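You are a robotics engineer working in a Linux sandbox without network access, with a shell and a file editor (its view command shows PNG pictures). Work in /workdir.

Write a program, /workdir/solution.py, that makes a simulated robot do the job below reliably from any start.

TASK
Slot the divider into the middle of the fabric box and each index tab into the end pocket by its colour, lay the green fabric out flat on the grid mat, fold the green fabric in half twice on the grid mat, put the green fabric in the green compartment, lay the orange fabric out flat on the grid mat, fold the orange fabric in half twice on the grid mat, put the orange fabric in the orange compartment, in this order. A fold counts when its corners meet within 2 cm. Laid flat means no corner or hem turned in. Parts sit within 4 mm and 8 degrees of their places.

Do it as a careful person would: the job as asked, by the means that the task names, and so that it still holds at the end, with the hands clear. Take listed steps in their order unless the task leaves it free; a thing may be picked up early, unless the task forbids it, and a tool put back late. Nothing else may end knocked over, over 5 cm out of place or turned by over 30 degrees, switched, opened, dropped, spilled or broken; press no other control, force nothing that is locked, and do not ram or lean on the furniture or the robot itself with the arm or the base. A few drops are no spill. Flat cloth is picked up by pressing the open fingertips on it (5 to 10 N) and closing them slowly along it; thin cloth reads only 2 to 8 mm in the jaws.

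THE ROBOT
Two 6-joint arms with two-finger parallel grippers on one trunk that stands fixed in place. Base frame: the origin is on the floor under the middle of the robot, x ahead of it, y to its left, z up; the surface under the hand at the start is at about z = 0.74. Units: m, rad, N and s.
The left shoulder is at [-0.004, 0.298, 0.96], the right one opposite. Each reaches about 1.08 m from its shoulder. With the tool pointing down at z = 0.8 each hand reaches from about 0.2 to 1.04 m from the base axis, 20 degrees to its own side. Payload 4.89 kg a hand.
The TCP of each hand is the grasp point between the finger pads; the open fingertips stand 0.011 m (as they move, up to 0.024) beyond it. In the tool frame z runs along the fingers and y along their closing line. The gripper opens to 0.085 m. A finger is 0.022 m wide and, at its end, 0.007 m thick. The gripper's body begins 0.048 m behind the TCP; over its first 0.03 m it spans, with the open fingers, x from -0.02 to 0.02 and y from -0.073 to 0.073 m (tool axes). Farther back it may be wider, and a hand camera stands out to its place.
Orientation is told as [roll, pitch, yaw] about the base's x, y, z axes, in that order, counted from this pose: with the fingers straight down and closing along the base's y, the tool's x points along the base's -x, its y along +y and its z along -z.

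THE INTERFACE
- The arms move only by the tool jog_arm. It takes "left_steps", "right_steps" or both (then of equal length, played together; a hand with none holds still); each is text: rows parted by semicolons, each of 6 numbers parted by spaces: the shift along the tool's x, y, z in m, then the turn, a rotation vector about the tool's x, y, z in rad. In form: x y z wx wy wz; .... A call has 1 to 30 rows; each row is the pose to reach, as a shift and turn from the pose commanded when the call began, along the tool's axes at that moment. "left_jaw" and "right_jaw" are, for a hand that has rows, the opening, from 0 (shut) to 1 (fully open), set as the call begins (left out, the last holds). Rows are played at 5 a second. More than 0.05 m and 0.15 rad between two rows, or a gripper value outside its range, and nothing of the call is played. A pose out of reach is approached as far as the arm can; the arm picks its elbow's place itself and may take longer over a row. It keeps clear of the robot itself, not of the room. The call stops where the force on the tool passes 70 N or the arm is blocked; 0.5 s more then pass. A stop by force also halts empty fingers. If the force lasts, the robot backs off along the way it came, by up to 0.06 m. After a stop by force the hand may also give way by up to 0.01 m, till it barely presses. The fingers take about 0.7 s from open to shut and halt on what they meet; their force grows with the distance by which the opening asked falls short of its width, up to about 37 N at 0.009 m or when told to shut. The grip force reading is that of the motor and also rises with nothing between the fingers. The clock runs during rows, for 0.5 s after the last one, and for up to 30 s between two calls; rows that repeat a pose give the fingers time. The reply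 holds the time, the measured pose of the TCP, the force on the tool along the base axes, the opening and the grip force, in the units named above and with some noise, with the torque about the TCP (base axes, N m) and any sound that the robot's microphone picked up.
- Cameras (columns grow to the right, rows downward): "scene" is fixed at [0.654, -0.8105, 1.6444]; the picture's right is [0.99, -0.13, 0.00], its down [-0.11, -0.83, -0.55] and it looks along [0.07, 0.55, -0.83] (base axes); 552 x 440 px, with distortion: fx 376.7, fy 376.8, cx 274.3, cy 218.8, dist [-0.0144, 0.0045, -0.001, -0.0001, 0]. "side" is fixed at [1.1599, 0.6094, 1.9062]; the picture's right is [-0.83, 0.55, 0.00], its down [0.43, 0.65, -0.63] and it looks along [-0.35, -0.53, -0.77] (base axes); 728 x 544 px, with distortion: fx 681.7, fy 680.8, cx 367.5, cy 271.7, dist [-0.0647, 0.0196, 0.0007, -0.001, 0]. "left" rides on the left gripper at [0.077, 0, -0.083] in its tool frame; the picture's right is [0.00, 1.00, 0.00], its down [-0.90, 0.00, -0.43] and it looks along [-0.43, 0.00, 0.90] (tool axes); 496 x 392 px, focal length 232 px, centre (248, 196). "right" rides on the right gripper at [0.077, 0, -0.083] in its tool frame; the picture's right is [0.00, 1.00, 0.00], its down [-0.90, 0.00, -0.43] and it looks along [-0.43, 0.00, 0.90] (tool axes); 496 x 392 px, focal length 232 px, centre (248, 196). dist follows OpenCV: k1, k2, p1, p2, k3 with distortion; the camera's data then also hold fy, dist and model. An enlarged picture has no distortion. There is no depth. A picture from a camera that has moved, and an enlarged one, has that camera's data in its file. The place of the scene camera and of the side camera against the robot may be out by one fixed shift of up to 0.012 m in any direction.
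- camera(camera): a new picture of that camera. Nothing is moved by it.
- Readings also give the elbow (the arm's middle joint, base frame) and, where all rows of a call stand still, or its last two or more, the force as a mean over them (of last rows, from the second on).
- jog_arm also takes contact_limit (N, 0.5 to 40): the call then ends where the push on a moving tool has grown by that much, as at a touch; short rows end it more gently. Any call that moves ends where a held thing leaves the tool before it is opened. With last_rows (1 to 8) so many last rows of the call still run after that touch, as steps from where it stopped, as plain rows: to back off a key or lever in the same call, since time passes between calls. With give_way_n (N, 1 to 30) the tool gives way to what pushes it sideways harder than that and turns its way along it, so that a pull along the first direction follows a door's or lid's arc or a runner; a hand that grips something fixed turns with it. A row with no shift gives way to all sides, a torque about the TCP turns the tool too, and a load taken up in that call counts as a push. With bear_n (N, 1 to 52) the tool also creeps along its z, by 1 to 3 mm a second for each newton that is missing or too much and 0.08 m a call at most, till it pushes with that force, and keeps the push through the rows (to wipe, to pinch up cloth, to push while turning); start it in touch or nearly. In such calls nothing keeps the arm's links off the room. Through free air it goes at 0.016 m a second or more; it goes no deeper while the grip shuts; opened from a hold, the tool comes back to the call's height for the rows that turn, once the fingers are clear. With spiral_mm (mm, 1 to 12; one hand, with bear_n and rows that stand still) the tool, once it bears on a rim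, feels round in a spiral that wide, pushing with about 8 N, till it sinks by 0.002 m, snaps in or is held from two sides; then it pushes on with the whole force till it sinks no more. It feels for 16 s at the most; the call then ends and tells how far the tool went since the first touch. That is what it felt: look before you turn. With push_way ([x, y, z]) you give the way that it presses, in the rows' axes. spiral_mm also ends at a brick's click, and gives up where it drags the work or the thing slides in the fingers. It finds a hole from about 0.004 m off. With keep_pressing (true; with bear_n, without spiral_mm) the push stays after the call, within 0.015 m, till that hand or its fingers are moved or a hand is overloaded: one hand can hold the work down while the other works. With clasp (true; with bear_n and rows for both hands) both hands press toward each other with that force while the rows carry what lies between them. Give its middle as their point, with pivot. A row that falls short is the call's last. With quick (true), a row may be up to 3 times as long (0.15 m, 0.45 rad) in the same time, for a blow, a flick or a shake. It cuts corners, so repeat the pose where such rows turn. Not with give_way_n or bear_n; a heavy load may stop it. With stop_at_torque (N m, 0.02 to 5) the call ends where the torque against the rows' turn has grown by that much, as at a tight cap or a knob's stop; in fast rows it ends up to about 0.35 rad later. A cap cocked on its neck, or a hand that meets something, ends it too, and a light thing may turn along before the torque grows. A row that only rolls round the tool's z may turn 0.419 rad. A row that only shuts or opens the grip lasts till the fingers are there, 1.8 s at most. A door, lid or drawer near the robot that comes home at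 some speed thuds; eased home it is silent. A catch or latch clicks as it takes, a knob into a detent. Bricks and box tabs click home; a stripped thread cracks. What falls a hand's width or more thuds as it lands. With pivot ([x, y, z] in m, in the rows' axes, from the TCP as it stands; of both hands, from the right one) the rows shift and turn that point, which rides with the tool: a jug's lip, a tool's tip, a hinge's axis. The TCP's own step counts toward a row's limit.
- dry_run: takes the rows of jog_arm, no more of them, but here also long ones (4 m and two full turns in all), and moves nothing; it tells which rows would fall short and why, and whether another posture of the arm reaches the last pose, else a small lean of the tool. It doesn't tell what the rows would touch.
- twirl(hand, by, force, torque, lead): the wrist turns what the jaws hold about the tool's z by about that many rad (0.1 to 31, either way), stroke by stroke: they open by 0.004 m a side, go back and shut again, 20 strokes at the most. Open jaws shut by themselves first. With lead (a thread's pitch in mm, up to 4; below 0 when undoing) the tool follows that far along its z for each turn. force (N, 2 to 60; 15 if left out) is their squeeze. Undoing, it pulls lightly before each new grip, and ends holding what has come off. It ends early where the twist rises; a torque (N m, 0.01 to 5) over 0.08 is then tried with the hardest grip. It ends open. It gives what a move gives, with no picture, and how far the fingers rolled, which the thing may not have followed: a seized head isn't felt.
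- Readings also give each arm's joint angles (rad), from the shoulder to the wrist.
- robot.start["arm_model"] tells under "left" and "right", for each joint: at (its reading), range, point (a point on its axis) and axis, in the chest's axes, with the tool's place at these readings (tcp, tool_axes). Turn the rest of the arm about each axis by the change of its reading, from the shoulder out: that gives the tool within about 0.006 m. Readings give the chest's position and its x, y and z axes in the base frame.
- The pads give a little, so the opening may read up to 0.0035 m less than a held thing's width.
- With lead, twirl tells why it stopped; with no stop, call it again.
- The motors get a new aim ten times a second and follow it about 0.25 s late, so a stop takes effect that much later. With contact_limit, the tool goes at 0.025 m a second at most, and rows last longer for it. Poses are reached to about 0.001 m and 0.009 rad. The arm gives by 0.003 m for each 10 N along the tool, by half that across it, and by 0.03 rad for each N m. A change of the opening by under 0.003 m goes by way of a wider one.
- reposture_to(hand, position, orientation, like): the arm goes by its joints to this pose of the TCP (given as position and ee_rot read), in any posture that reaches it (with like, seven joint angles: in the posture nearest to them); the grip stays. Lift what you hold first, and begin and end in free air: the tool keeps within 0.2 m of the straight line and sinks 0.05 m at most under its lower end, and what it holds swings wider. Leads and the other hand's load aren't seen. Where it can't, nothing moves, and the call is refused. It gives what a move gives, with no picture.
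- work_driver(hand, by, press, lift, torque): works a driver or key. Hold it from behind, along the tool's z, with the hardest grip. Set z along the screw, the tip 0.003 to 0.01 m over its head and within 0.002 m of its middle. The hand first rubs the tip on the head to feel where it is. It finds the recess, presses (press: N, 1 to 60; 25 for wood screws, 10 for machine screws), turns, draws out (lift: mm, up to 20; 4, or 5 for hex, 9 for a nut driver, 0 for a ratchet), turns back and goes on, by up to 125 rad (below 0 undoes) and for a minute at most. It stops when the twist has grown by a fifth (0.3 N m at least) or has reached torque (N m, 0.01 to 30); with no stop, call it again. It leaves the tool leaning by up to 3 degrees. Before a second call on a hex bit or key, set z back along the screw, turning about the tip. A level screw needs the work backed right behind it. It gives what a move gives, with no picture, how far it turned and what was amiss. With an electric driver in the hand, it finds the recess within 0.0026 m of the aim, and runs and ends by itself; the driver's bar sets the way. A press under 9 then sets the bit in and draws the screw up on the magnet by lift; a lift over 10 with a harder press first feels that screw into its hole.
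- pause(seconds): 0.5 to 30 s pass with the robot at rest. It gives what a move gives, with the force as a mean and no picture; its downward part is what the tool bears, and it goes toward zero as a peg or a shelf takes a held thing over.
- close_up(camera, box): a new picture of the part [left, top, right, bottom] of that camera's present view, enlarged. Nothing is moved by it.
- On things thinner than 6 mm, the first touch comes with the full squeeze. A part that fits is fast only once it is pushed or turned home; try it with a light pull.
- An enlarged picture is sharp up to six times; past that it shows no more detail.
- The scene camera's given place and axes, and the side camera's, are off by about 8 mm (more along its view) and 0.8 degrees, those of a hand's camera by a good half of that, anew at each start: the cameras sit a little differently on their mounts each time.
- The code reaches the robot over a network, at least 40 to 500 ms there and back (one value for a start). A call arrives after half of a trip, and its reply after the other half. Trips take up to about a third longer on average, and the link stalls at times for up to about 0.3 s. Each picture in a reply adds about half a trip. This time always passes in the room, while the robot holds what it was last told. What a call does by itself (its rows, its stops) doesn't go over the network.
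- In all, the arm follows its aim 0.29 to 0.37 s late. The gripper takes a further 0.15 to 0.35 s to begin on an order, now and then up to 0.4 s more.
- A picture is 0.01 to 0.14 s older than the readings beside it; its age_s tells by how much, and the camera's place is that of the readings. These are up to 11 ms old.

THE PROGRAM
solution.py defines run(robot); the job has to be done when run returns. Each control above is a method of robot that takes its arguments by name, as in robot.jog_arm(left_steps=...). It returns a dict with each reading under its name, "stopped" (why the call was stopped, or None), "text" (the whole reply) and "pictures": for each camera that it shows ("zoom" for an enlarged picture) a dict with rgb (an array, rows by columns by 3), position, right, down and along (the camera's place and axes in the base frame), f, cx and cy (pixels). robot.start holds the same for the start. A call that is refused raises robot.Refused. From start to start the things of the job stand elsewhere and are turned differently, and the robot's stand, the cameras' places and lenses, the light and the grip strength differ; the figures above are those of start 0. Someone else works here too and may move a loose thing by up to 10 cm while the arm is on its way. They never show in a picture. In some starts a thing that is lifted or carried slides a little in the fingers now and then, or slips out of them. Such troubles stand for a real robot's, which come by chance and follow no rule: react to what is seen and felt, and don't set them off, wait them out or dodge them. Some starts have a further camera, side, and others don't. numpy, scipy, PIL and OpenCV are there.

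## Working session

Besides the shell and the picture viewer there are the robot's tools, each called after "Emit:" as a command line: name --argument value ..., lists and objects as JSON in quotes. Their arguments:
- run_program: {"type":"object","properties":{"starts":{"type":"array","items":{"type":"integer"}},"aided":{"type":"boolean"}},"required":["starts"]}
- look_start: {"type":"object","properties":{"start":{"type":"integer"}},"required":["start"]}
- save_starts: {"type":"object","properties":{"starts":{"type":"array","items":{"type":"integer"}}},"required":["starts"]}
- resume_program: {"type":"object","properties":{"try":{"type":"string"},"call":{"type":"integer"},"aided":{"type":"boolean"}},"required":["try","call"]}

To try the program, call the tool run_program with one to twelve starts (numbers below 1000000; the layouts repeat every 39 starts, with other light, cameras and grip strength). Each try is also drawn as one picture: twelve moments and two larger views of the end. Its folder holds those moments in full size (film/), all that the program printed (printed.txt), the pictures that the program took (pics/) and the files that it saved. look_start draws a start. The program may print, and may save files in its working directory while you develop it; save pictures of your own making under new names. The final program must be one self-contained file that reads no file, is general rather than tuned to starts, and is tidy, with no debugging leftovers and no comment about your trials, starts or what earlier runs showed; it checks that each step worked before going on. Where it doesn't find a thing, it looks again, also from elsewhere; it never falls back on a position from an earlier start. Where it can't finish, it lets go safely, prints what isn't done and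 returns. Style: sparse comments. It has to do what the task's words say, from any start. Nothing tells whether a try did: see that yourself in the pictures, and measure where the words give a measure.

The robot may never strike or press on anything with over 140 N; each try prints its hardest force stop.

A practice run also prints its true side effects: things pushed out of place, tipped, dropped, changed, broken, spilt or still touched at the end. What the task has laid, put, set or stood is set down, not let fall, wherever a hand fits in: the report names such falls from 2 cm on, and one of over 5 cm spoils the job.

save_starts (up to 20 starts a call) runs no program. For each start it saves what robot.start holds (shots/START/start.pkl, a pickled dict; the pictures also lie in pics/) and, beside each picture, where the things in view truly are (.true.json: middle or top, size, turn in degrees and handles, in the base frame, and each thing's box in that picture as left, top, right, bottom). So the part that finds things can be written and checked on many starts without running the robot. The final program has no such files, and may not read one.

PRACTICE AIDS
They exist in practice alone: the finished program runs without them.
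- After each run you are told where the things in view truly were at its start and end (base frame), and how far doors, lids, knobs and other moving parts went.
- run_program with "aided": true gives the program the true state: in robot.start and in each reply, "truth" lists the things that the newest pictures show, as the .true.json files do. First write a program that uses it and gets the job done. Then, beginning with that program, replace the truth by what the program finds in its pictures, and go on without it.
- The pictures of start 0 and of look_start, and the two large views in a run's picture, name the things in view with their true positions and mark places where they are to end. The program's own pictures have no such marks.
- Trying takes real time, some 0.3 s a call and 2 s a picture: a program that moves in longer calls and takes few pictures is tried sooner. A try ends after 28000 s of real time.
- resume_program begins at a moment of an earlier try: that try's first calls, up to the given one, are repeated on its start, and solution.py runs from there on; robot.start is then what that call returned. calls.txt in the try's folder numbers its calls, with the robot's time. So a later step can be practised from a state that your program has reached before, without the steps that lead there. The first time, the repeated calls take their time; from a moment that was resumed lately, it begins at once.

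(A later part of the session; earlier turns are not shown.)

```bash
cd /workdir; cat src/40_fabric.py
```

```text
# ---------------------------------------------------------------- handling the fabrics

FINGERTIP = 0.0245
PLEAT = 0.034
HOLDING = 0.00055
DRAW = 0.045
BACK = 0.012
OPENINGS = (0.036, 0.05, 0.059, 0.066, 0.072, 0.077)
ROCK = 0.03
ASTRIDE = False
WIDEST = 0.06


def raised(pose, by):
    return pose[0] + by * UP, pose[1]


class Grip:
    """One hand's pinch: the fingers close along 'inward', which points to the bulk of the cloth."""

    def __init__(self, arm, point, inward, side, tilt=0.0):
        self.arm, self.point, self.inward, self.side, self.tilt = arm, point, inward, side, tilt
        self.table, self.roll = point[2], 0.0

    def start(self):
        self.roll = 0.0
        return self.pose(self.point, self.inward)

    def pose(self, point, inward, draw=0.0, spare=1.0):
        """The fingertips at a point, leant out no more than the reach asks; None if that does not help."""
        out, down = self.arm.outward(point), point[2] < self.table + 0.04
        axis = inward * np.sign(np.cross(out, inward)[2]) if down else np.cross(UP, out)
        for lean in (0.0, 0.08, 0.16, 0.25, 0.35) + (() if down else (0.5, 0.65, 0.8)):
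            R = turn(-axis * lean) @ leaning(self.side * inward) @ turn([0.0, self.tilt, 0.0])
            p = point - R @ [-0.009 * np.clip(R[2, 0] / 0.2, -1, 1), 0, FINGERTIP]
            beyond = (0.06 * UP + 0.012 * out if down else 0.025 * out) - draw * inward * (inward @ out < 0)
            q = self.arm.solve(p + spare * beyond, R, any_roll=True)
            if q is not None:
                self.roll += wrap(q[5] - self.roll)
                return p, turn(self.arm.forward(q)[3][5] * (np.clip(self.roll, -2.85, 2.85) - self.roll)) @ R
        return None


class Course:
    """The way on which two hands lift a sheet and lay it down, so that it trails behind them; 'end' is their last place."""

    def __init__(self, grips, end, lead, hang, square, brink=None):
        left, right = (grips[hand].point for hand in HANDS)
        self.span, self.end, self.lead, self.hang, self.brink = norm(left - right), end, lead, hang, brink
        self.start = Frame.flat((left + right) / 2, bearing(left - right) - np.pi / 2)
        self.inwards = {hand: grips[hand].inward @ self.start.R for hand in HANDS}
        if square:
            self.inwards = {hand: unit(np.round(way * 0.6) + 0.1 * way) for hand, way in self.inwards.items()}

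    def station(self, frame):
        left = min(self.span / 2, SIDE / 2 - MARGIN)
        return {hand: (frame.place([0, v, 0]), frame.R @ self.inwards[hand]) for hand, v in zip(HANDS, (left, left - self.span))}

    def before_end(self, *steps):
        return [self.station(self.end.nudged([-self.lead * s, 0, z, 0, 0, 0])) for s, z in steps]

    def rising(self, height):
        shift, swing = self.end.place([-self.lead * 0.6 * self.hang, 0, 0]) - self.start.p, rotvec(self.start.R.T @ self.end.R)
        return [self.station(Frame(self.start.p + s * shift + z * height * UP, self.start.R @ turn(s * swing)))
                for s, z in ((0.1, 0.45), (0.4, 0.8), (0.7, 0.95), (1.0, 1.0))]

    def sinking(self):
        hang = self.hang
        if self.brink:
            return self.before_end((self.brink + 0.04, hang + 0.03), (self.brink + 0.04, 0.08), (self.brink - 0.06, 0.055), (0.03, 0.042))
        return self.before_end((1.15 * hang + 0.035, hang + 0.03), (1.15 * hang + 0.01, hang - 0.01), (0.5 * hang, 0.55 * hang), (0.03, 0.042))

    def landing(self, draw):
        return [{hand: place + (draw,) for hand, place in self.before_end((-BACK, 0.026))[0].items()}]

    def checkpoints(self, draw=0.0):
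        return self.rising(self.hang + 0.06)[:2] + self.sinking()[::3] + self.landing(draw)


class Fabric:
    """Spreads one fabric on the mat, folds it and puts it away."""

    def __init__(self, cell, colour):
        self.cell, self.body, self.eyes, self.mat, self.colour = cell, cell.body, cell.eyes, cell.mat, colour
        self.held, self.left_at = {}, [self.mat.p]

    def on_mat(self, u, v, angle=0.0):
        return self.mat.nudged([u, v, 0, 0, 0, angle])

    def tip(self, hand):
        p, R = self.body.pose(hand)
        return p + FINGERTIP * R[:, 2]

    def look_down(self, near, points, slant=0.0):
        pose = self.eyes.aimed('right', near, 0.1 * self.body.arms['right'].outward(near) + slant - UP, 0.42, self.mat.R[:, 1])
        self.body.travel({'right': pose, 'left': self.cell.park('left')}, {hand: FULL_OPEN for hand in HANDS})
        return self.eyes.look('right', points, 0.03, tag='slant' if np.any(slant) else 'survey')

    def survey(self, near):
        """The fabric from above, with its relief; looks again, and elsewhere, till all of it is in the picture."""
        for attempt in range(4):
            near = at_height(near, self.mat.p[2])
            view = self.look_down(near, near + rectangle(0.15, 0.17, 0.05)[0] @ self.mat.R.T)
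            try:
                cloth = Cloth(view, self.colour, near + 0.002 * UP, free=self.cell.free)
            except Trouble:
                near = self.cell.find_heap(self.colour)
                continue
            if cloth.seen.mean() > 0.98 or attempt >= 2:
                cloth.add_relief([view] + [self.look_down(near, cloth.edge, 0.28 * way) for way in self.mat.R.T[1::-1]], self.mat)
                return cloth
            near = cloth.middle
        raise Trouble('the %s fabric is not in view' % self.colour)

    def rate(self, grips, stations):
        """How well these grips can be taken and carried through the stations; None if they cannot."""
        score, trial = 0.0, {hand: copy.copy(grip) for hand, grip in grips.items()}
        for station in [None] + stations:
            poses = {hand: grip.pose(*station[hand]) if station else grip.start() for hand, grip in trial.items()}
            if None in poses.values() or not all(self.cell.clear(*pose) for pose in poses.values()):
                return None
            room = self.body.room(poses) if len(poses) == 2 else 1.0
            if room < 0.012:
                return None
            score += min(room, 0.06) - 0.3 * sum(1 + R[2, 2] for _, R in poses.values())
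            score -= sum(0.003 * abs(grip.roll) + 0.2 * max(abs(grip.roll) - 2.7, 0) for grip in trial.values())
        return score

    def choose(self, wanted, plan, tilts=(0.0,)):
        """The best grips for a dict of hand: (point, inward), judged there and at the stations that plan(grips) gives."""
        middle = np.mean([point for point, _ in wanted.values()], axis=0)
        for tilt in tilts:
            options = []
            for sides in itertools.product((1, -1), repeat=len(wanted)):
                grips = {}
                for side, (hand, (point, inward)) in zip(sides, wanted.items()):
                    away = -np.sign((point - middle) @ leaning(side * inward)[:, 0])
                    grips[hand] = Grip(self.body.arms[hand], at_height(point, self.mat.p[2]), inward, side, tilt * away)
                score = self.rate(grips, plan(grips))
                if score is not None:
                    options.append((score, grips))
            if options:
                return max(options, key=lambda option: option[0])[1]
        return None

    def pinch(self, grips, opening=PLEAT):
        """Presses the open fingertips on the cloth, closes them and lifts a little; puts it back if a hand is empty."""
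        if grips is None:
            raise Trouble('the %s fabric is out of reach' % self.colour)
        body = self.body
        poses = {hand: grip.start() for hand, grip in grips.items()}
        body.travel({hand: raised(pose, 0.06) for hand, pose in poses.items()}, {hand: opening for hand in grips})
        self.held = dict(grips)
        body.sweep({hand: [raised(pose, 0.004)] for hand, pose in poses.items()}, 0.12)
        body.stay(grips, 4, bear_n=7)
        body.stay(grips, 5, 0.0, bear_n=7)
        note('closed', *['%.1f' % (1000 * body.width(h)) for h in grips])
        if self.holds():
            body.sweep({hand: [raised(body.pose(hand), 0.025)] for hand in grips}, 0.1)
        note('pinched', [(h, body.width(h), body.now[h + '_gripper_force']) for h in grips])
        if not self.holds():
            body.sweep({hand: [raised(pose, 0.003)] for hand, pose in poses.items()}, 0.1)
            self.part(0.05)
            raise Trouble('the pinch missed the %s fabric' % self.colour)

    def holds(self):
        return all(self.body.width(hand) > HOLDING for hand in self.held)

    def check_hold(self):
        if not self.holds():
            raise Trouble('the %s fabric is not in the fingers' % self.colour)

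    def carry(self, stations, speed=0.2, **options):
        """Takes the held points through stations, each a dict of hand: (point, inward)."""
        routes = {hand: [grip.pose(*s[hand]) or grip.pose(*s[hand], spare=0.0) for s in stations] for hand, grip in self.held.items()}
        if any(pose is None for route in routes.values() for pose in route):
            raise Trouble('the way with the %s fabric is out of reach' % self.colour)
        stopped = self.body.sweep(routes, speed, **options)
        for hand, grip in self.held.items():
            grip.point, grip.inward = stations[-1][hand][:2]
        self.check_hold()
        if stopped:
            raise Trouble(stopped)

    def part(self, widest, draw=0.6, spread=0.0):
        """Opens the pressed fingers step by step while the hands draw outward, so that the inner fingers push nothing back."""
        body = self.body
        body.stay(self.held, 3, bear_n=10)
        middle = np.mean([self.tip(hand) for hand in self.held], axis=0)
        for opening in OPENINGS:
            step = opening - max(body.jaws[hand] for hand in self.held)
            if step < 0.004 or opening > widest:
                continue
            paths = {}
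            for hand, grip in self.held.items():
                p, R = body.pose(hand)
                shift = -draw * step * grip.side * level(R[:, 1]) + spread * level(self.tip(hand) - middle)
                shift *= body.arms[hand].solve(p + shift, R, 0.05) is not None and self.cell.clear(p + shift, R, opening)
                paths[hand] = [(p + s * shift, R) for s in (0.1, 0.45, 0.8, 1.0)]
            body.play(paths, dict.fromkeys(paths, opening), bear_n=10)
        note('parted', *['%s %.0f' % (body.force(h).round(0), 1000 * body.width(h)) for h in self.held])
        self.peek('parted')
        self.let_go(body.jaws[next(iter(self.held))], 0)

    def land(self, way):
        """Sets the held edge down so that it points ahead, and stretches the pleats out."""
        body = self.body
        body.sweep({hand: [(body.pose(hand)[0] - way * BACK - 0.023 * UP, body.pose(hand)[1])] for hand in self.held}, 0.1)
        self.part(WIDEST, 0.75, 0.0015)

    def smooth(self, flaw):
        """Pins the cloth inside a flaw with one finger and sweeps the flaw out with the other."""
        body, opening = self.body, flaw.astride * ASTRIDE
        point = flaw.foot + flaw.outward * (opening / 2 if opening else -0.007)
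        for hand in ('right', 'left'):
            grips = self.choose({hand: (point, -flaw.outward)}, lambda _: [{hand: (at_height(point, self.mat.p[2]) + 0.04 * flaw.outward, -flaw.outward)}])
            if grips:
                p, R = grips[hand].start()
                tip, rock = p + FINGERTIP * R[:, 2], turn(np.cross(flaw.outward, UP) * (0.0 if opening else ROCK))
                pose = tip + rock @ (p - tip), rock @ R
                body.travel({**{h: self.cell.park(h) for h in HANDS}, hand: raised(pose, 0.05)}, {hand: opening})
                self.held = grips
                body.sweep({hand: [raised(pose, 0.004)]}, 0.12)
                self.peek('before')
                self.part(opening + 0.04 if opening else FULL_OPEN)
                return [(point, point + flaw.outward * opening / 2, point + 0.077 * flaw.outward, bool(opening))]
        return []

    def slide(self, cloth):
        """Draws the flat fabric to the middle of the mat by its leading edge."""
        body, shift = self.body, at_height(self.mat.p - cloth.middle, 0.0)
        way = unit(shift)
        lead = min(cloth.edge, key=lambda point: -unit(point - cloth.middle) @ way)
        point, across = at_height(lead - 0.032 * way, self.mat.p[2]), np.cross(UP, way)
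        grips = self.choose({'right': (point, across)}, lambda _: [{'right': (point + shift, across)}])
        if grips:
            pose = grips['right'].start()
            body.travel({'right': raised(pose, 0.05)}, {'right': 0.02})
            self.held = grips
            body.sweep({'right': [raised(pose, 0.004)]}, 0.12)
            body.stay(grips, 3, bear_n=7)
            body.move('right', body.pose('right')[0] + shift, speed=0.06, bear_n=7)
            self.let_go(0.02, 0)
            mark([(point, point, point + shift, True)], 'strokes')

    def overhang(self, cloth):
        return (np.abs(self.mat.local(cloth.edge)[:, :2]) - MAT / 2).max()

    def iron(self, cloth):
        done = []
        for flaw in cloth.flaws():
            if len(done) < 3 and (flaw.size > 0.008 or not done) and all(norm(flaw.foot - stroke[0]) > 0.07 for stroke in done):
                note('flaw', self.mat.local(flaw.foot)[:2].round(2), '%.0f %.0f' % (1000 * flaw.size, 1000 * flaw.astride))
                done += self.smooth(flaw)
        mark(done, 'strokes')

    def let_go(self, opening=0.03, rows=3):
        body = self.body
        if rows:
            body.stay(self.held, rows, opening)
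        poses = {hand: body.pose(hand) for hand in self.held}
        body.sweep({hand: [(p - 0.06 * R[:, 2], R)] for hand, (p, R) in poses.items()}, 0.15, {hand: opening for hand in poses})
        self.left_at, self.held = [self.tip(hand) for hand in self.held], {}

    def set_down(self):
        """Lays whatever is still held on the mat and opens the fingers."""
        body = self.body
        empty = [hand for hand in self.held if not HOLDING < body.width(hand) < 0.02]
        self.left_at = [self.tip(hand) for hand in self.held] or self.left_at
        self.held = {hand: grip for hand, grip in self.held.items() if hand not in empty}
        if empty:
            body.sweep({hand: [raised(body.pose(hand), 0.05)] for hand in empty}, jaws={hand: PLEAT for hand in empty})
        if not self.held:
            return
        if len(self.held) == 1:
            body.travel({hand: self.cell.park(hand) for hand in HANDS if hand not in self.held})
        middle = np.mean([self.tip(hand) for hand in self.held], axis=0)
        goals = self.mat.place([[-0.08, 0.08, max(middle[2] - self.mat.p[2], 0.05)], [-0.08, -0.04 * (len(self.held) == 1), 0.012]])
        body.sweep({hand: [(body.pose(hand)[0] + goal - middle, body.pose(hand)[1]) for goal in goals] for hand in self.held}, 0.15)
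        self.let_go()

    def tauten(self, most):
        """Draws the hands apart till the cloth pulls; gives how far they have parted."""
        p, R = self.body.pose('right')
        away = level(self.tip('right') - self.tip('left'))
        self.body.play({'right': [(p + away * s, R) for s in np.arange(0.004, max(most, 0.01), 0.004)]}, contact_limit=2.0)
        self.check_hold()
        note('taut %.3f %.3f %.1f' % (norm(self.tip('right') - self.tip('left')), norm(self.body.pose('right')[0] - p), (self.body.force('left') - self.body.force('right')) @ away / 2))
        return (self.body.pose('right')[0] - p) @ away

    def lay_out(self, grips, course):
        """Hangs the fabric from both hands, taut, and lays it down."""
        self.pinch(grips)
        course.span -= 0.008
        self.carry(course.rising(0.3), ease=True)
        course.span += self.tauten(0.35 - course.span) - 0.005
        self.carry(course.sinking()[:1], ease=True)
        self.carry(course.sinking()[1:] + course.landing(DRAW), 0.14)
        self.land(course.lead * course.end.R[:, 0])

    def hang_out(self, spots):
        """Hangs the fabric from the right hand by its best spot, and trails it across the mat."""
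        station = lambda u, v, z: {'right': (self.mat.place([u, v, z]), self.mat.R[:, 1])}
        for spot in sorted(spots, key=lambda spot: -spot.merit):
            grips = self.choose({'right': (spot.point, spot.closing)}, lambda _: [station(-0.05, -0.1, 0.0)])
            if grips:
                break
        note('hang', self.mat.local(spot.point)[:2].round(2), '%.2f' % spot.merit, spot.corner)
        mark([(spot.point, spot.closing)])
        self.pinch(grips)
        grip = self.held['right']
        self.carry([{'right': (grip.point + 0.25 * UP, grip.inward)}, station(-0.05, 0.0, 0.38)], ease=True)
        self.carry([station(-0.06, 0.17, 0.34)], ease=True)
        self.carry([station(-0.06, 0.16, 0.28), station(-0.05, -0.06, 0.06), station(-0.05, -0.11, 0.026)], 0.15)
        self.land(-self.mat.R[:, 1])

    def plan_lay(self, cloth, spots):
        """The grips and the course for the most promising pair of spots that the hands can take."""
        arm, pairs = self.body.arms['left'], []
        squareness = np.interp(cloth.area, [0.03, 0.05], [0.3, 1.0])
        for left in spots:
            if Grip(arm, left.point, left.closing, 1).start() is None:
                continue
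            for right in spots:
                span, line = norm(left.point - right.point), unit(left.point - right.point)
                if span < 0.105 or line @ self.mat.R[:, 1] < -0.15:
                    continue
                ahead = np.array([line[1], -line[0], 0.0])
                side = np.sign((left.bulk + right.bulk + 10 * (cloth.middle - left.point)) @ ahead) or 1.0
                beyond = ((left.point - cloth.edge[::10]) @ ahead * side).max()
                aligned = min(spot.bulk @ unit(side * ahead - sign * line * spot.corner) for spot, sign in ((left, 1), (right, -1)))
                shared = beyond < 0.05 and max(cloth.share_hem(left, right), squareness * (aligned > 0.9))
                score = left.merit + right.merit + min(span, 0.22) * (2.0 + 2.0 * shared) - 0.3 * (span > 0.27)
                score += 0.08 * shared * sum(abs(spot.closing @ line) < 0.5 for spot in (left, right))
                score += 0.15 * (side < 0 and cloth.area > 0.046)
                pairs.append((score - 6 * squareness * max(beyond - 0.04, 0), left, right, shared > 0, -side if beyond < 0.06 else -1.0))
        tried = []
        for score, left, right, shared, lead in sorted(pairs, key=lambda pair: -pair[0]):
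            points, line = np.array([left.point, right.point]), unit(left.point - right.point)
            if sum(np.abs(points - other).max() < 0.03 for other in tried) >= 4:
                continue
            if len(tried) > 60:
                break
            tried.append(points)
            span = norm(points[0] - points[1])
            aside = shared * (left.corner - right.corner) * max(SIDE / 2 - MARGIN - span / 2, 0)
            end = (self.on_mat(0.0, 0.0, 0.08) if lead < 0 else self.on_mat(-0.015, 0.015, 0.18)).nudged([lead * (SIDE / 2 - DEPTH - 0.03), aside, 0, 0, 0, 0])
            brink = self.mat.local(end.p)[0] + 0.2 + 0.02 if lead > 0 else None
            course = lambda grips: Course(grips, end, lead, SIDE - (DEPTH + PLEAT / 2 if shared else DEPTH), shared, brink)
            wanted = {hand: (spot.point, spot.closing * np.sign(spot.closing @ (spot.bulk - 0.3 * sign * line)))
                      for hand, spot, sign in zip(HANDS, (left, right), (1, -1))}
            grips = self.choose(wanted, lambda grips: course(grips).checkpoints(0.6 * DRAW), (0.0, 0.2, 0.38))
            if grips:
                note('pair', '%.2f/%.2f n%d' % (score, max(p[0] for p in pairs), len(tried)), 'hem' * bool(shared), lead, 't%.1f' % abs(grips['left'].tilt),
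                     *['%s%s%.2f' % (self.mat.local(s.point)[:2].round(2), 'C' if s.corner else 'd' if s.closing is s.bulk else 'e', s.merit) for s in (left, right)])
                mark([(s.point, s.closing) for s in (left, right)])
                return grips, course(grips)
        return None

    def spread(self, cloth, tries=40):
        idle = ironed = 0
        for k in range(tries + 1):
            note('cloth %.4f' % cloth.area, ['%s %.2f %.0f' % (self.mat.local(c.tip)[:2].round(2), c.merit, 1000 * c.missing) for c in cloth.corners])
            if cloth.area > 0.045:
                note('misfit', (np.r_[cloth.misfit(SIDE, SIDE), cloth.peak()] * 1000).round(), 'FLAT' * bool(cloth.is_flat()))
            if cloth.is_flat() and self.overhang(cloth) < 0.004:
                return cloth
            if k == tries or self.body.now['time'] > TIME_LIMIT:
                raise Trouble('the %s fabric does not lie flat' % self.colour)
            self.diag = cloth.area > 0.038
            if cloth.is_square() and ironed < 3 + cloth.is_flat():
                (self.slide if cloth.is_flat() else self.iron)(cloth)
                cloth, ironed = self.survey((cloth.middle + self.mat.p) / 2), ironed + 1
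                continue
            used = lambda spot: any(norm(spot.point - point) < 0.05 for point in self.left_at)
            spots = [spot._replace(merit=spot.merit - 0.1 * used(spot) + self.cell.chance.uniform(0, 0.05)) for spot in cloth.spots()]
            plan = self.plan_lay(cloth, spots) if idle < 3 else None
            try:
                if plan:
                    self.lay_out(*plan)
                else:
                    self.hang_out(spots)
            except Trouble as trouble:
                note(trouble)
                self.set_down()
            before, cloth = cloth, self.survey(self.mat.place([-0.02, 0.0, 0.0]) if self.mat.local(self.left_at[0])[1] > -0.2 else cloth.middle)
            idle, ironed = 0 if not plan or cloth.area > 0.047 else idle + (cloth.area < before.area + 0.003), 0

    def halve(self, cloth, hands, end, lead, opening=PLEAT, aside=0.0):
        """Lifts the fabric by its middle line, so that the halves hang together, and lays them down as one."""
        corners = cloth.quad()[0]
        sides = [corners[k + 1] - corners[k] + corners[k - 2] - corners[k - 1] for k in (0, 1)]
        along, across = (side / 2 for side in sorted(sides, key=lambda side: -abs(side @ end.R[:, 0])))
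        inward, across = unit(along) * np.sign(along @ end.R[:, 0]), across * np.sign(across @ end.R[:, 1])
        hang, reach = (norm(along) - opening) / 2, (norm(across) / 2 - 0.014) * (len(hands) - 1)
        lanes = dict(zip(hands, (reach, -reach)))
        points = {hand: corners.mean(0) + (v + aside) * unit(across) for hand, v in lanes.items()}
        stations = [{hand: (end.place([lead * (hang / 2 - opening / 4 - s), 1.012 * v, z]), end.R[:, 0]) for hand, v in lanes.items()}
                    for s, z in ((1.15 * hang + 0.035, hang + 0.03), (1.15 * hang + 0.01, hang - 0.01), (0.5 * hang, 0.55 * hang), (0.03, 0.042), (0.0, 0.006))]
        grips = self.choose({hand: (point, inward) for hand, point in points.items()}, lambda _: stations[::4], (0.0, 0.2))
        mark([(point, inward) for point in points.values()])
        self.pinch(grips, opening)
        self.carry([{hand: (grip.point + (hang + 0.025) * UP, inward) for hand, grip in grips.items()}], 0.12)
        self.carry(stations[:1], ease=True)
        if len(hands) == 1:
            self.cell.snapshot('strip')
        self.carry(stations[1:], 0.1)
        self.let_go()
        return self.survey(end.p)

    def fold(self, cloth, lane):
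        """Folds the flat fabric twice, so that the packet lies in a lane with its last fold toward the box."""
        strip = self.halve(cloth, HANDS, self.on_mat(-0.02, 0.0, 0.1), -1)
        note('fold', (np.r_[strip.misfit(SIDE, SIDE / 2), strip.peak()] * 1000).round(), strip.is_folded(SIDE, SIDE / 2))
        packet = self.halve(strip, ['right'], self.on_mat(lane, 0.02, np.pi / 2), 1, GATHER, ASIDE)
        note('fold', (np.r_[packet.misfit(SIDE / 2, SIDE / 2), packet.peak()] * 1000).round(), packet.is_folded(SIDE / 2, SIDE / 2))
        return packet

    def stow(self, packet, floor):
        """Takes the packet by its last fold and draws it over the wall onto a floor, along that frame's second axis."""
        corners = packet.quad()[0]
        sides = (corners + np.roll(corners, 1, 0)) / 2
        spine = max(sides, key=lambda point: point @ floor.R[:, 1])
        inward = unit(sides.mean(0) - spine)
        stations = [{'left': (floor.place([0, s, z]), -floor.R[:, 1])}
                    for s, z in ((-0.14, OVER - 0.015), (-0.11, OVER), (-0.06, OVER), (0.0, 0.03 + 0.25 * OVER), (0.03, 0.022), (0.044, 0.008))]
        self.body.travel({'right': self.cell.park('right')})
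        mark([(spine + 0.012 * inward, inward)])
        self.pinch(self.choose({'left': (spine + 0.012 * inward, inward)}, lambda _: stations[1:2]), 0.036)
        self.carry(stations[:3], 0.1)
        self.cell.snapshot('packet')
        self.carry(stations[3:], 0.08)
        self.let_go(0.022)

    def peek(self, tag):
        if self.diag:
            for hand in self.held:
                self.eyes.look(hand, [self.tip(hand)], 0.06, tag=tag)
```

```bash
cd /workdir; cat src/30_cloth.py; cat body.py
```

```text
# ---------------------------------------------------------------- seeing the fabrics

SIDE = 0.245
DEPTH = 0.032
MARGIN = 0.02
EDGE = 0.011


def dyed(view, colour):
    red, blue, bright = view.tones()
    if colour == 'green':
        return (red < -0.13) & (blue < -0.06) & (bright > 12)
    return (red > 0.22) & (blue < -0.08) & (blue > -1.55 * red) & (bright > 12)


def cloth_mask(view, colour, near, allowed=True):
    """The fabric's pixels: its dyed squares or stripes, and the pale threads among them."""
    mm = view.scale(near) / 1000
    core = morph(dyed(view, colour) & allowed, cv2.MORPH_OPEN, 0.6 * mm)
    fringe = morph(core, cv2.MORPH_DILATE, 5.5 * mm)
    bluish = view.tones()[1] > 0.11
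    around = [cv2.GaussianBlur((m & ~fringe).astype(np.float32), (0, 0), 4 * mm) for m in (bluish, ~bluish)]
    mask = morph(core, cv2.MORPH_CLOSE, 6 * mm) | (fringe & (around[0] > 4 * around[1]))
    return morph(mask & ~bluish, cv2.MORPH_CLOSE, 1.2 * mm)


def fit_line(points):
    """A point on the line through most of the points, and its direction in their order."""
    x, y, px, py = cv2.fitLine(points[:, :2].astype(np.float32) * 1000, cv2.DIST_HUBER, 1.0, 0.01, 0.01).ravel()
    along = np.array([x, y, 0.0])
    return np.array([px / 1000, py / 1000, points[0, 2]]), along * np.sign(along @ (points[-1] - points[0]))


def crossing(first, second):
    (p, a), (q, b) = first, second
    return p + a * np.cross(q - p, b)[2] / np.cross(a, b)[2]


class Corner:
    """Where two hems meet, or would meet if the tip were not turned in."""

    def __init__(self, tip, inward, index, missing=0.0, merit=0.0):
        self.tip, self.inward, self.index, self.missing, self.merit = tip, inward, index, missing, merit

    def side(self, sense):
        """The direction of the hem that leaves the corner in this sense round the outline."""
        return turn(-sense * np.pi / 4 * UP) @ self.inward


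Spot = collections.namedtuple('Spot', 'point closing bulk index merit corner')
Flaw = collections.namedtuple('Flaw', 'size foot outward astride')


class Cloth:
    """A fabric as it lies in one picture: its outline, hems and corners."""

    def __init__(self, view, colour, near, half=0.27, free=None):
        self.chart = chart = Chart(near, (half, half), 0.001)
        mask = chart.draw(view, cloth_mask(view, colour, near)) > 0.5
        patches = blobs(mask if free is None else mask & free(chart.points), 400)
        if not patches:
            raise Trouble('the %s fabric is not in view' % colour)
        self.mask = ndimage.binary_fill_holes(patches[0])
        self.area = self.mask.sum() * chart.step ** 2
        self.middle = chart.points[self.mask].mean(0)
        edge = outline(self.mask)[::-1]
        run = np.r_[0, np.cumsum(np.linalg.norm(np.diff(edge, axis=0), axis=1))]
        edge = np.column_stack([np.interp(np.arange(run[-1]), run, c) for c in edge.T])
        self.edge = chart.place(ndimage.gaussian_filter1d(edge, 1.0, axis=0, mode='wrap'))
        self.seen = view.inside(view.project(self.edge), 3) & (np.abs(self.edge - near).max(1) < half - 0.004)
        self.read_weave(view)
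        self.corners = self.find_corners()

    def read_weave(self, view):
        """Marks the stretches of the outline that run with the pattern, as hems do and most folds do not."""
        ink = self.chart.draw(view, np.log(view.rgb[..., 2] + 4.0))
        self.ink = ink = cv2.GaussianBlur(ink, (0, 0), 1.0) - cv2.GaussianBlur(ink, (0, 0), 6.0)
        slope = (cv2.Sobel(ink, -1, 1, 0) + 1j * cv2.Sobel(ink, -1, 0, 1)) * morph(self.mask, cv2.MORPH_ERODE, 3)
        weave = np.abs(slope) ** 2 * np.exp(4j * np.angle(slope))
        cells = self.chart.cell(self.edge)
        local = sum(k * sample(cv2.GaussianBlur(part, (0, 0), 6), cells) for k, part in ((1, weave.real), (1j, weave.imag)))
        along = np.roll(self.edge, -7, 0) - np.roll(self.edge, 7, 0)
        slant = np.abs(wrap(np.arctan2(along[:, 1], along[:, 0]) - np.angle(local) / 4, np.pi / 2))
        self.hem = (slant < 0.25) & self.seen
        self.grain = np.angle(weave.sum()) / 4

    def evenness(self, tip, first, second):
        """How much of the pattern inside a corner is explained by threads along its two hems."""
        steps = np.arange(0.0, 0.032, 0.001)
        patch = sample(self.ink, self.chart.cell(tip + steps[:, None, None] * first + steps[:, None] * second))
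        return float((patch.mean(0).var() + patch.mean(1).var()) / (patch.var() + 1e-6))

    def stretch(self, first, last):
        return np.arange(first, last) % len(self.edge)

    def find_corners(self):
        along = np.roll(self.edge, -8, 0) - np.roll(self.edge, 8, 0)
        before, after = np.roll(along, 22, 0), np.roll(along, -22, 0)
        self.bend = bend = np.arctan2(np.cross(before, after)[:, 2], (before * after).sum(1))
        found = []
        for i in np.flatnonzero((bend > 0.7) & self.seen)[::3]:
            for gap, length in ((4, 24), (6, 44), (16, 40), (28, 40)):
                sides = self.stretch(i - gap - length, i - gap), self.stretch(i + gap, i + gap + length)
                hem = min(self.hem[side].mean() for side in sides)
                if hem < 0.6:
                    continue
                lines = [fit_line(self.edge[side]) for side in sides]
                if np.cross(lines[0][1], lines[1][1])[2] < 0.92:
                    continue
                tip, inward = crossing(*lines), unit(lines[1][1] - lines[0][1])
                ragged = max(np.abs(np.cross(self.edge[side] - p, a)[:, 2]).mean() for side, (p, a) in zip(sides, lines))
                missing = max(((self.edge[self.stretch(i - gap, i + gap)] - tip) @ inward).min(), 0.0)
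                even = self.evenness(tip + inward * (0.01 + missing), -lines[0][1], lines[1][1])
                merit = hem * np.sqrt(even) * min(1.0, 0.6 + length / 100) - 150 * ragged - 10 * missing
                found.append(Corner(tip, inward, i, missing, merit))
        corners = []
        for corner in sorted(found, key=lambda c: -c.merit):
            if corner.merit > 0.1 and all(norm(corner.tip - c.tip) > 0.04 for c in corners):
                corners.append(corner)
        return corners

    def spot(self, index):
        """A point of the outline, with the directions along it and into the cloth."""
        point, along = fit_line(self.edge[self.stretch(index - 14, index + 15)])
        return point, along, np.cross(UP, along)

    def add_relief(self, views, mat):
        """Measures how high the fabric stands over the mat."""
        low, high = self.edge.min(0), self.edge.max(0)
        self.map = Chart(at_height((low + high) / 2, mat.p[2]), (high - low)[:2] / 2 + 0.03, 0.0012)
        height, cost = relief(views, self.map, np.arange(-0.006, 0.0301, 0.0012))
        cloth = sample(morph(self.mask, cv2.MORPH_DILATE, 12), self.chart.cell(self.map.points), 0)
        bare = ~cloth & (np.abs(mat.local(self.map.points)[..., :2]) < MAT / 2 - 0.008).all(-1) & (np.abs(height) < 0.004)
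        terms = (self.map.points - self.middle) * [1, 1, 0] + UP
        if bare.sum() > 2000:
            known = terms[bare][::20]
            plane = least_squares(lambda x: np.r_[known @ x - height[bare][::20], 0.3 * x[:2]], np.zeros(3), loss='cauchy', f_scale=0.0004).x
            height -= terms @ plane
        self.height = np.where(cost < 0.3, height, 0.03)

    def under(self, point, closing):
        """The share of the fingertips that would be on the cloth at a pinch, and how high the cloth is there."""
        patch = point + np.linspace(-0.024, 0.024, 13)[:, None, None] * closing + np.linspace(-0.012, 0.012, 7)[:, None] * np.cross(UP, closing)
        on = sample(self.mask, self.chart.cell(patch), 0)
        heights = sample(self.height, self.map.cell(patch))[on]
        return min(on[:2].mean(), on[-2:].mean()), np.median(heights) if on.any() else 0.0

    def spots(self):
        """Places to pinch; the best take a single layer at a true corner, the next best at a hem or a pointed tip."""
        found = []
        for corner, sense in itertools.product(self.corners, (1, -1)):
            point = corner.tip + corner.side(sense) * (MARGIN + 1.4 * corner.missing) + corner.side(-sense) * DEPTH
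            found.append((0.7, Spot(point, corner.side(-sense), corner.inward, corner.index, 0.5 + 0.5 * corner.merit, True)))
        sharpness = np.linalg.norm(np.roll(self.edge, 35, 0) + np.roll(self.edge, -35, 0) - 2 * self.edge, axis=1) / 0.07
        for i in np.flatnonzero((sharpness > 0.72) & (sharpness == ndimage.maximum_filter1d(sharpness, 60, mode='wrap')) & self.seen):
            inward = unit(self.edge[self.stretch(i - 35, i + 36)].mean(0) - self.edge[i])
            if sample(self.mask, self.chart.cell(self.edge[i] + 0.02 * inward[None]), 0)[0]:
                found.append((0.2, Spot(self.edge[i] + 0.028 * inward, inward, inward, i, 0.7, True)))
                found.append((0.0, Spot(self.edge[i] + 0.018 * inward, np.cross(UP, inward), inward, i, 0.65, True)))
        for i in range(0, len(self.edge), 12):
            point, along, inward = self.spot(i)
            near = self.stretch(i - 20, i + 21)
            straight = np.abs((self.edge[near] - point) @ inward).max() < 0.004
            merit = 0.25 + 0.35 * self.hem[near].mean() * straight
            if self.seen[near].all():
                found.append((0.7, Spot(point + DEPTH * inward, inward, inward, i, merit, False)))
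                if straight:
                    found.append((0.7, Spot(point + EDGE * inward, along, inward, i, merit - 0.1, False)))
        spots = []
        for least, spot in found:
            cover, height = self.under(spot.point, spot.closing)
            if cover >= least:
                spots.append(spot._replace(merit=spot.merit * np.interp(height, [0.003, 0.005, 0.009, 0.02], [1, 0.85, 0.55, 0.25])))
        return spots

    def share_hem(self, first, second):
        """Whether one straight hem runs between two spots."""
        count = len(self.edge)
        start, end = min((first.index, second.index), (second.index, first.index), key=lambda ends: (ends[1] - ends[0]) % count)
        length = (end - start) % count
        return 60 < length < 1100 * norm(self.edge[end] - self.edge[start]) and self.hem[self.stretch(start, start + length)].mean() > 0.55

    def quad(self):
        """The corners of the four straight sides that fit the outline, and how far it strays from them."""
        points = cv2.boxPoints(cv2.minAreaRect(self.edge[:, :2].astype(np.float32)))
        points = np.column_stack([points, np.full(4, self.edge[0, 2])])
        lines = []
        for a, b in zip(points, np.roll(points, -1, 0)):
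            off = np.abs(np.cross(self.edge - a, unit(b - a))[:, 2])
            share = (self.edge - a) @ (b - a) / norm(b - a) ** 2
            side = self.edge[(off < 0.035) & (np.abs(share - 0.5) < 0.4)]
            lines.append(fit_line(side if len(side) > 20 else np.array([a, b])))
        points = np.array([crossing(a, b) for a, b in zip(lines, lines[1:] + lines[:1])])
        stray = np.min([np.abs(np.cross(self.edge - p, along)[:, 2]) for p, along in lines], axis=0).max()
        return points, max(stray, np.linalg.norm(self.edge[:, None] - points, axis=2).min(0).max() - 0.003)

    def peak(self):
        """How high the cloth stands at the most, specks aside."""
        inside = sample(morph(self.mask, cv2.MORPH_ERODE, 4), self.chart.cell(self.map.points), 0)
        return np.percentile(self.height[inside], 99.5)

    def flaws(self):
        """Ridges and turned-in places near the rim, worst first, each with its inner foot and the way out."""
        corners, found = self.quad()[0], []
        depths, middle = np.arange(0.0, 0.13, 0.002), corners.mean(0)
        for a, b in zip(corners, np.roll(corners, -1, 0)):
            along, out = unit(b - a), np.cross(unit(b - a), UP)
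            stations = [(a + along * s, out * np.sign(out @ (a - middle))) for s in np.linspace(0.02, norm(b - a) - 0.02, 7)]
            for k, (point, outward) in enumerate([(a, unit(a - middle))] + stations):
                strip = point - depths[:, None, None] * outward + np.linspace(-0.008, 0.008, 5)[:, None] * np.cross(UP, outward)
                on = sample(self.mask, self.chart.cell(strip), 0)
                heights = (sample(self.height, self.map.cell(strip)) * on).mean(1)
                gap = int(on[:, 2].argmax())
                top = int(heights[:38].argmax())
                first = min(max(top + 4, 2 * gap + 2), 45)
                rough = np.array([heights[i:i + 8].max() for i in range(first, 52)])
                foot = first + int((np.maximum(rough, 0.004) + 0.0001 * np.arange(len(rough))).argmin())
                size = (heights[top] - 1.5 * max(rough[foot - first] - 0.003, 0)) * (1.0 if k in (1, 7) else 0.8)
                size += (0.7 if k else 1.0) * max(depths[gap] - 0.003, 0)
                rims = [i for i in range(gap + 1, top - 5) if heights[i:i + 4].max() < 0.0045 and on[i:i + 4].all() and foot - i < 28 and heights[top] > 0.006]
                if on[foot:foot + 8].all():
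                    found.append(Flaw(size, point - depths[foot] * outward, outward, depths[foot - rims[-1] - 4] if rims else 0.0))
        return sorted(found, key=lambda flaw: -flaw.size)

    def is_square(self):
        short, long, stray = self.misfit(SIDE, SIDE)
        return self.area > 0.046 and short < 0.065 and long < 0.03 and stray < 0.05

    def misfit(self, length, width):
        """How much the shortest side lacks and the longest has in excess, against a rectangle, and how ragged they are."""
        points, stray = self.quad()
        sides = np.linalg.norm(points - np.roll(points, 1, 0), axis=1)
        excess = sides - np.tile([length, width] if sides[::2].sum() > sides[1::2].sum() else [width, length], 2)
        return -excess.min(), excess.max(), stray

    def is_flat(self):
        short, long, stray = self.misfit(SIDE, SIDE)
        return self.seen.all() and short < 0.012 and long < 0.018 and stray < 0.008 and self.peak() < 0.012

    def is_folded(self, length, width):
        short, long, stray = self.misfit(length, width)
        return self.seen.all() and short < 0.02 and long < 0.012 and stray < 0.012
TIME_LIMIT=290
class Cell:
    def __init__(s,robot):
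        s.body,s.eyes,s.mat=quick_setup(robot); s.chance=np.random.default_rng(START)
        d=thing(robot.start.get('truth'),'divider') or dict(centre=[.97,-.267,.779],yaw=-123.)
        s.rack=Frame.flat(at_height(d['centre'],.74),np.radians(d['yaw']))
    def park(s,h): return park_pose(s.body,h)
    def free(s,p): return s.mat.local(p)[...,1]<0.19
    def find_heap(s,c): return np.array([.62,-.47,.74] if c=='green' else [.79,-.54,.74])
    def clear(s,p,R,opening=0.034):
        H=np.vstack([Arm.HAND,[[0,k*(opening/2+d),z,r] for k in(1,-1) for d,z,r in((.003,.005,.012),(.012,-.03,.018))]])
        c=s.mat.local(p+H[:,:3]@R.T); r=H[:,3]
        k=s.rack.local(p+H[:,:3]@R.T)
        if ((abs(k[:,0])<.092+r)&(abs(k[:,1]+.022)<.04+r)&(k[:,2]-r<.072)).any(): return False
        return not ((c[:,1]+r>0.188)&(c[:,2]-r<0.052)).any()
    def snapshot(s,tag):
        c=s.eyes.fixed[-1]; s.eyes.look(c,[s.body.pose(h)[0]+dz*UP for h in HANDS for dz in (0,-0.25) if s.body.width(h)<0.02],0.08,tag=tag)
def chain(robot):
    cell=Cell(robot); mat=cell.mat; U,V=mat.R[:,0],mat.R[:,1]
    global ASTRIDE,GATHER,ASIDE,OVER
    col='orange'; ASTRIDE=START%3==2; GATHER=[.034,.05,.05][START%3]; ASIDE=[0,0,.012][START%3]; OVER=[.068,.1][START%2]
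    f=Fabric(cell,col)
    cloth=f.spread(f.survey(cell.find_heap(col)))
    packet=f.fold(cloth,-.07 if col=='green' else .06)
    floor=Frame.flat([.719,.069,.746] if col=='green' else [.891,.042,.746],np.radians(-9))
    f.stow(packet,floor)
    b,e=cell.body,cell.eyes
    peek(b,e,'left',floor.p,-UP+0.35*b.arms['left'].outward(floor.p),0.33,0.11,'stowed')
    note('DONE')
def run(robot):
    try: chain(robot)
    except Exception: note(traceback.format_exc())
    savelog()
```

```bash
cd /workdir; for s in 2 5 6 7 8 9 10 11; do echo "== $s"; grep -E 'misfit|fold|missed|OFF|Trouble:|pair|hang' runs/019_start$s/notes.txt | cut -c1-130 | head -40; done; cd tools; python3 seq2.py 019 190 ../view/a.png p 0 1 3 4 5 7 8 10
```

```text
== 2
[13 19 31] hang [ 0.09 -0.4 ] 0.53 False
[33 60 186] pair 2.20/2.20 n1 hem -1.0 t0.4 [-0.03  0.1 ]C0.97 [-0.07 -0.01]d0.63
[54 99 341] pair 2.71/2.71 n2 hem 1.0 t0.2 [-0.11  0.08]C0.99 [0.06 0.08]C0.98
[77 151 521] misfit [ 7. -2.  8. 11.] 
[107 194 636] misfit [ 8. -1.  7.  7.] FLAT
[118 208 665] misfit [ 7. -1.  6.  8.] FLAT
[134 237 759] fold [1. 2. 3. 8.] True
[151 264 840] fold [ 9. 48. 23. 31.] False
== 5
[13 21 33] hang [ 0.1 -0.4] 0.52 False
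[33 63 226] pair 1.51/1.52 n5  1.0 t0.2 [-0.07  0.09]C1.00 [0. 0.]e0.28
[42 88 327] the pinch missed the orange fabric
[48 97 342] pair 1.78/1.82 n2  1.0 t0.4 [-0.05  0.1 ]C0.97 [-0.02 -0.  ]d0.60
[69 142 547] pair 1.88/1.88 n1  -1.0 t0.2 [0.06 0.07]C0.97 [-0.01 -0.11]e0.55
[90 188 761] pair 2.33/2.33 n1 hem 1.0 t0.0 [-0.05  0.11]C0.95 [ 0.05 -0.04]C0.86
[111 231 909] misfit [ 27. -12.  13.  12.] 
[141 274 1015] misfit [15. -9.  7.  8.] 
[159 299 1075] misfit [15. -8.  6.  8.] 
<run_path>.Trouble: the orange fabric does not lie flat
== 6
[13 20 31] hang [ 0.09 -0.4 ] 0.55 False
[34 70 246] pair 1.62/1.62 n1 hem -1.0 t0.2 [-0.09  0.03]C0.92 [-0.08 -0.12]C0.30
[55 114 438] misfit [69.  8. 11. 16.] 
[55 114 440] pair 3.11/3.11 n1 hem 1.0 t0.0 [0.05 0.1 ]C1.01 [ 0.08 -0.09]C1.02
[78 158 601] misfit [32. -2.  8. 11.] 
[108 202 726] misfit [14. -1.  6.  7.] 
[126 228 803] misfit [10.  0.  4.  7.] FLAT
[142 259 889] fold [10.  6.  9. 13.] True
[159 286 990] fold [ 5.  6.  4. 31.] True
== 7
[13 23 31] hang [ 0.1 -0.4] 0.54 True
[33 67 216] pair 1.49/1.49 n2 hem -1.0 t0.0 [-0.07  0.07]C0.78 [-0.03 -0.11]d0.17
[55 116 423] pair 2.13/2.13 n1 hem 1.0 t0.0 [-0.04  0.11]C0.98 [-0.02 -0.05]d0.63
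[76 164 581] misfit [14. -1. 19.  8.] 
[118 231 759] misfit [15. -0. 20.  9.] 
[160 297 915] misfit [ 9.  0. 21.  7.] 
<run_path>.Trouble: the orange fabric does not lie flat
== 8
[13 21 33] hang [ 0.1 -0.4] 0.51 False
[33 61 178] pair 2.26/2.26 n1  1.0 t0.0 [0.02 0.07]C1.02 [-0.05 -0.12]C0.86
[55 110 376] pair 2.15/2.15 n1  1.0 t0.0 [0.01 0.13]C0.94 [ 0.12 -0.1 ]C0.80
[76 158 553] pair 1.92/2.18 n5  1.0 t0.0 [0.02 0.11]d0.57 [ 0.1  -0.13]C0.92
[97 208 744] pair 1.79/1.89 n10  -1.0 t0.2 [-0.01  0.08]e0.55 [ 0.1  -0.12]C0.90
[118 257 899] pair 2.31/2.31 n1 hem 1.0 t0.2 [-0.03  0.09]C0.64 [ 0.1  -0.02]C1.00
[141 310 1061] misfit [53. -3. 20. 13.] 
<run_path>.Trouble: the orange fabric does not lie flat
== 9
[13 22 30] hang [ 0.09 -0.4 ] 0.52 False
[33 66 189] pair 1.61/1.61 n1 hem -1.0 t0.2 [-0.07  0.04]C0.41 [-0.06 -0.11]C0.79
[55 109 372] misfit [ 9. -0.  6.  6.] FLAT
[71 142 476] fold [ 3.  3.  3. 11.] True
[88 166 574] fold [ 3. 14. 13. 26.] False
== 10
[13 18 29] hang [ 0.08 -0.4 ] 0.47 False
[34 66 205] pair 1.83/1.95 n3 hem -1.0 t0.2 [-0.13  0.06]C0.95 [-0.11 -0.05]d0.52
[55 108 382] pair 1.80/1.80 n1 hem 1.0 t0.4 [-0.12  0.09]C0.76 [0.01 0.06]d0.64
[76 157 565] misfit [25. -2. 26. 13.] 
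[95 183 631] misfit [12. -3. 23.  8.] 
[113 207 695] misfit [10. -1. 23.  7.] 
[131 230 749] misfit [ 9. -2. 22.  7.] 
[131 230 751] pair 2.96/2.96 n1 hem -1.0 t0.0 [-0.11  0.09]C1.02 [-0.04 -0.09]C1.00
[154 275 891] misfit [37.  2. 22. 15.] 
[196 332 1024] misfit [33. -3. 23. 12.] 
<run_path>.Trouble: the orange fabric does not lie flat
== 11
[13 19 31] hang [ 0.1 -0.4] 0.57 True
[33 60 212] pair 1.97/1.97 n1 hem 1.0 t0.4 [-0.03  0.09]C0.98 [ 0.02 -0.01]d0.64
[54 108 387] misfit [19.  7. 50. 11.] 
[94 169 553] misfit [11. -2. 35.  7.] 
[135 227 723] misfit [15. -0. 33.  7.] 
[165 275 862] misfit [16. -0. 33.  6.] 
[165 275 864] pair 2.95/2.95 n1 hem 1.0 t0.2 [-0.06  0.11]C0.95 [0.12 0.13]C0.96
[188 323 1008] misfit [ 4. -1.  4.  6.] FLAT
[204 353 1086] fold [ 2.  4.  7. 12.] True
[221 383 1192] fold [14. 18. 17. 23.] False
```

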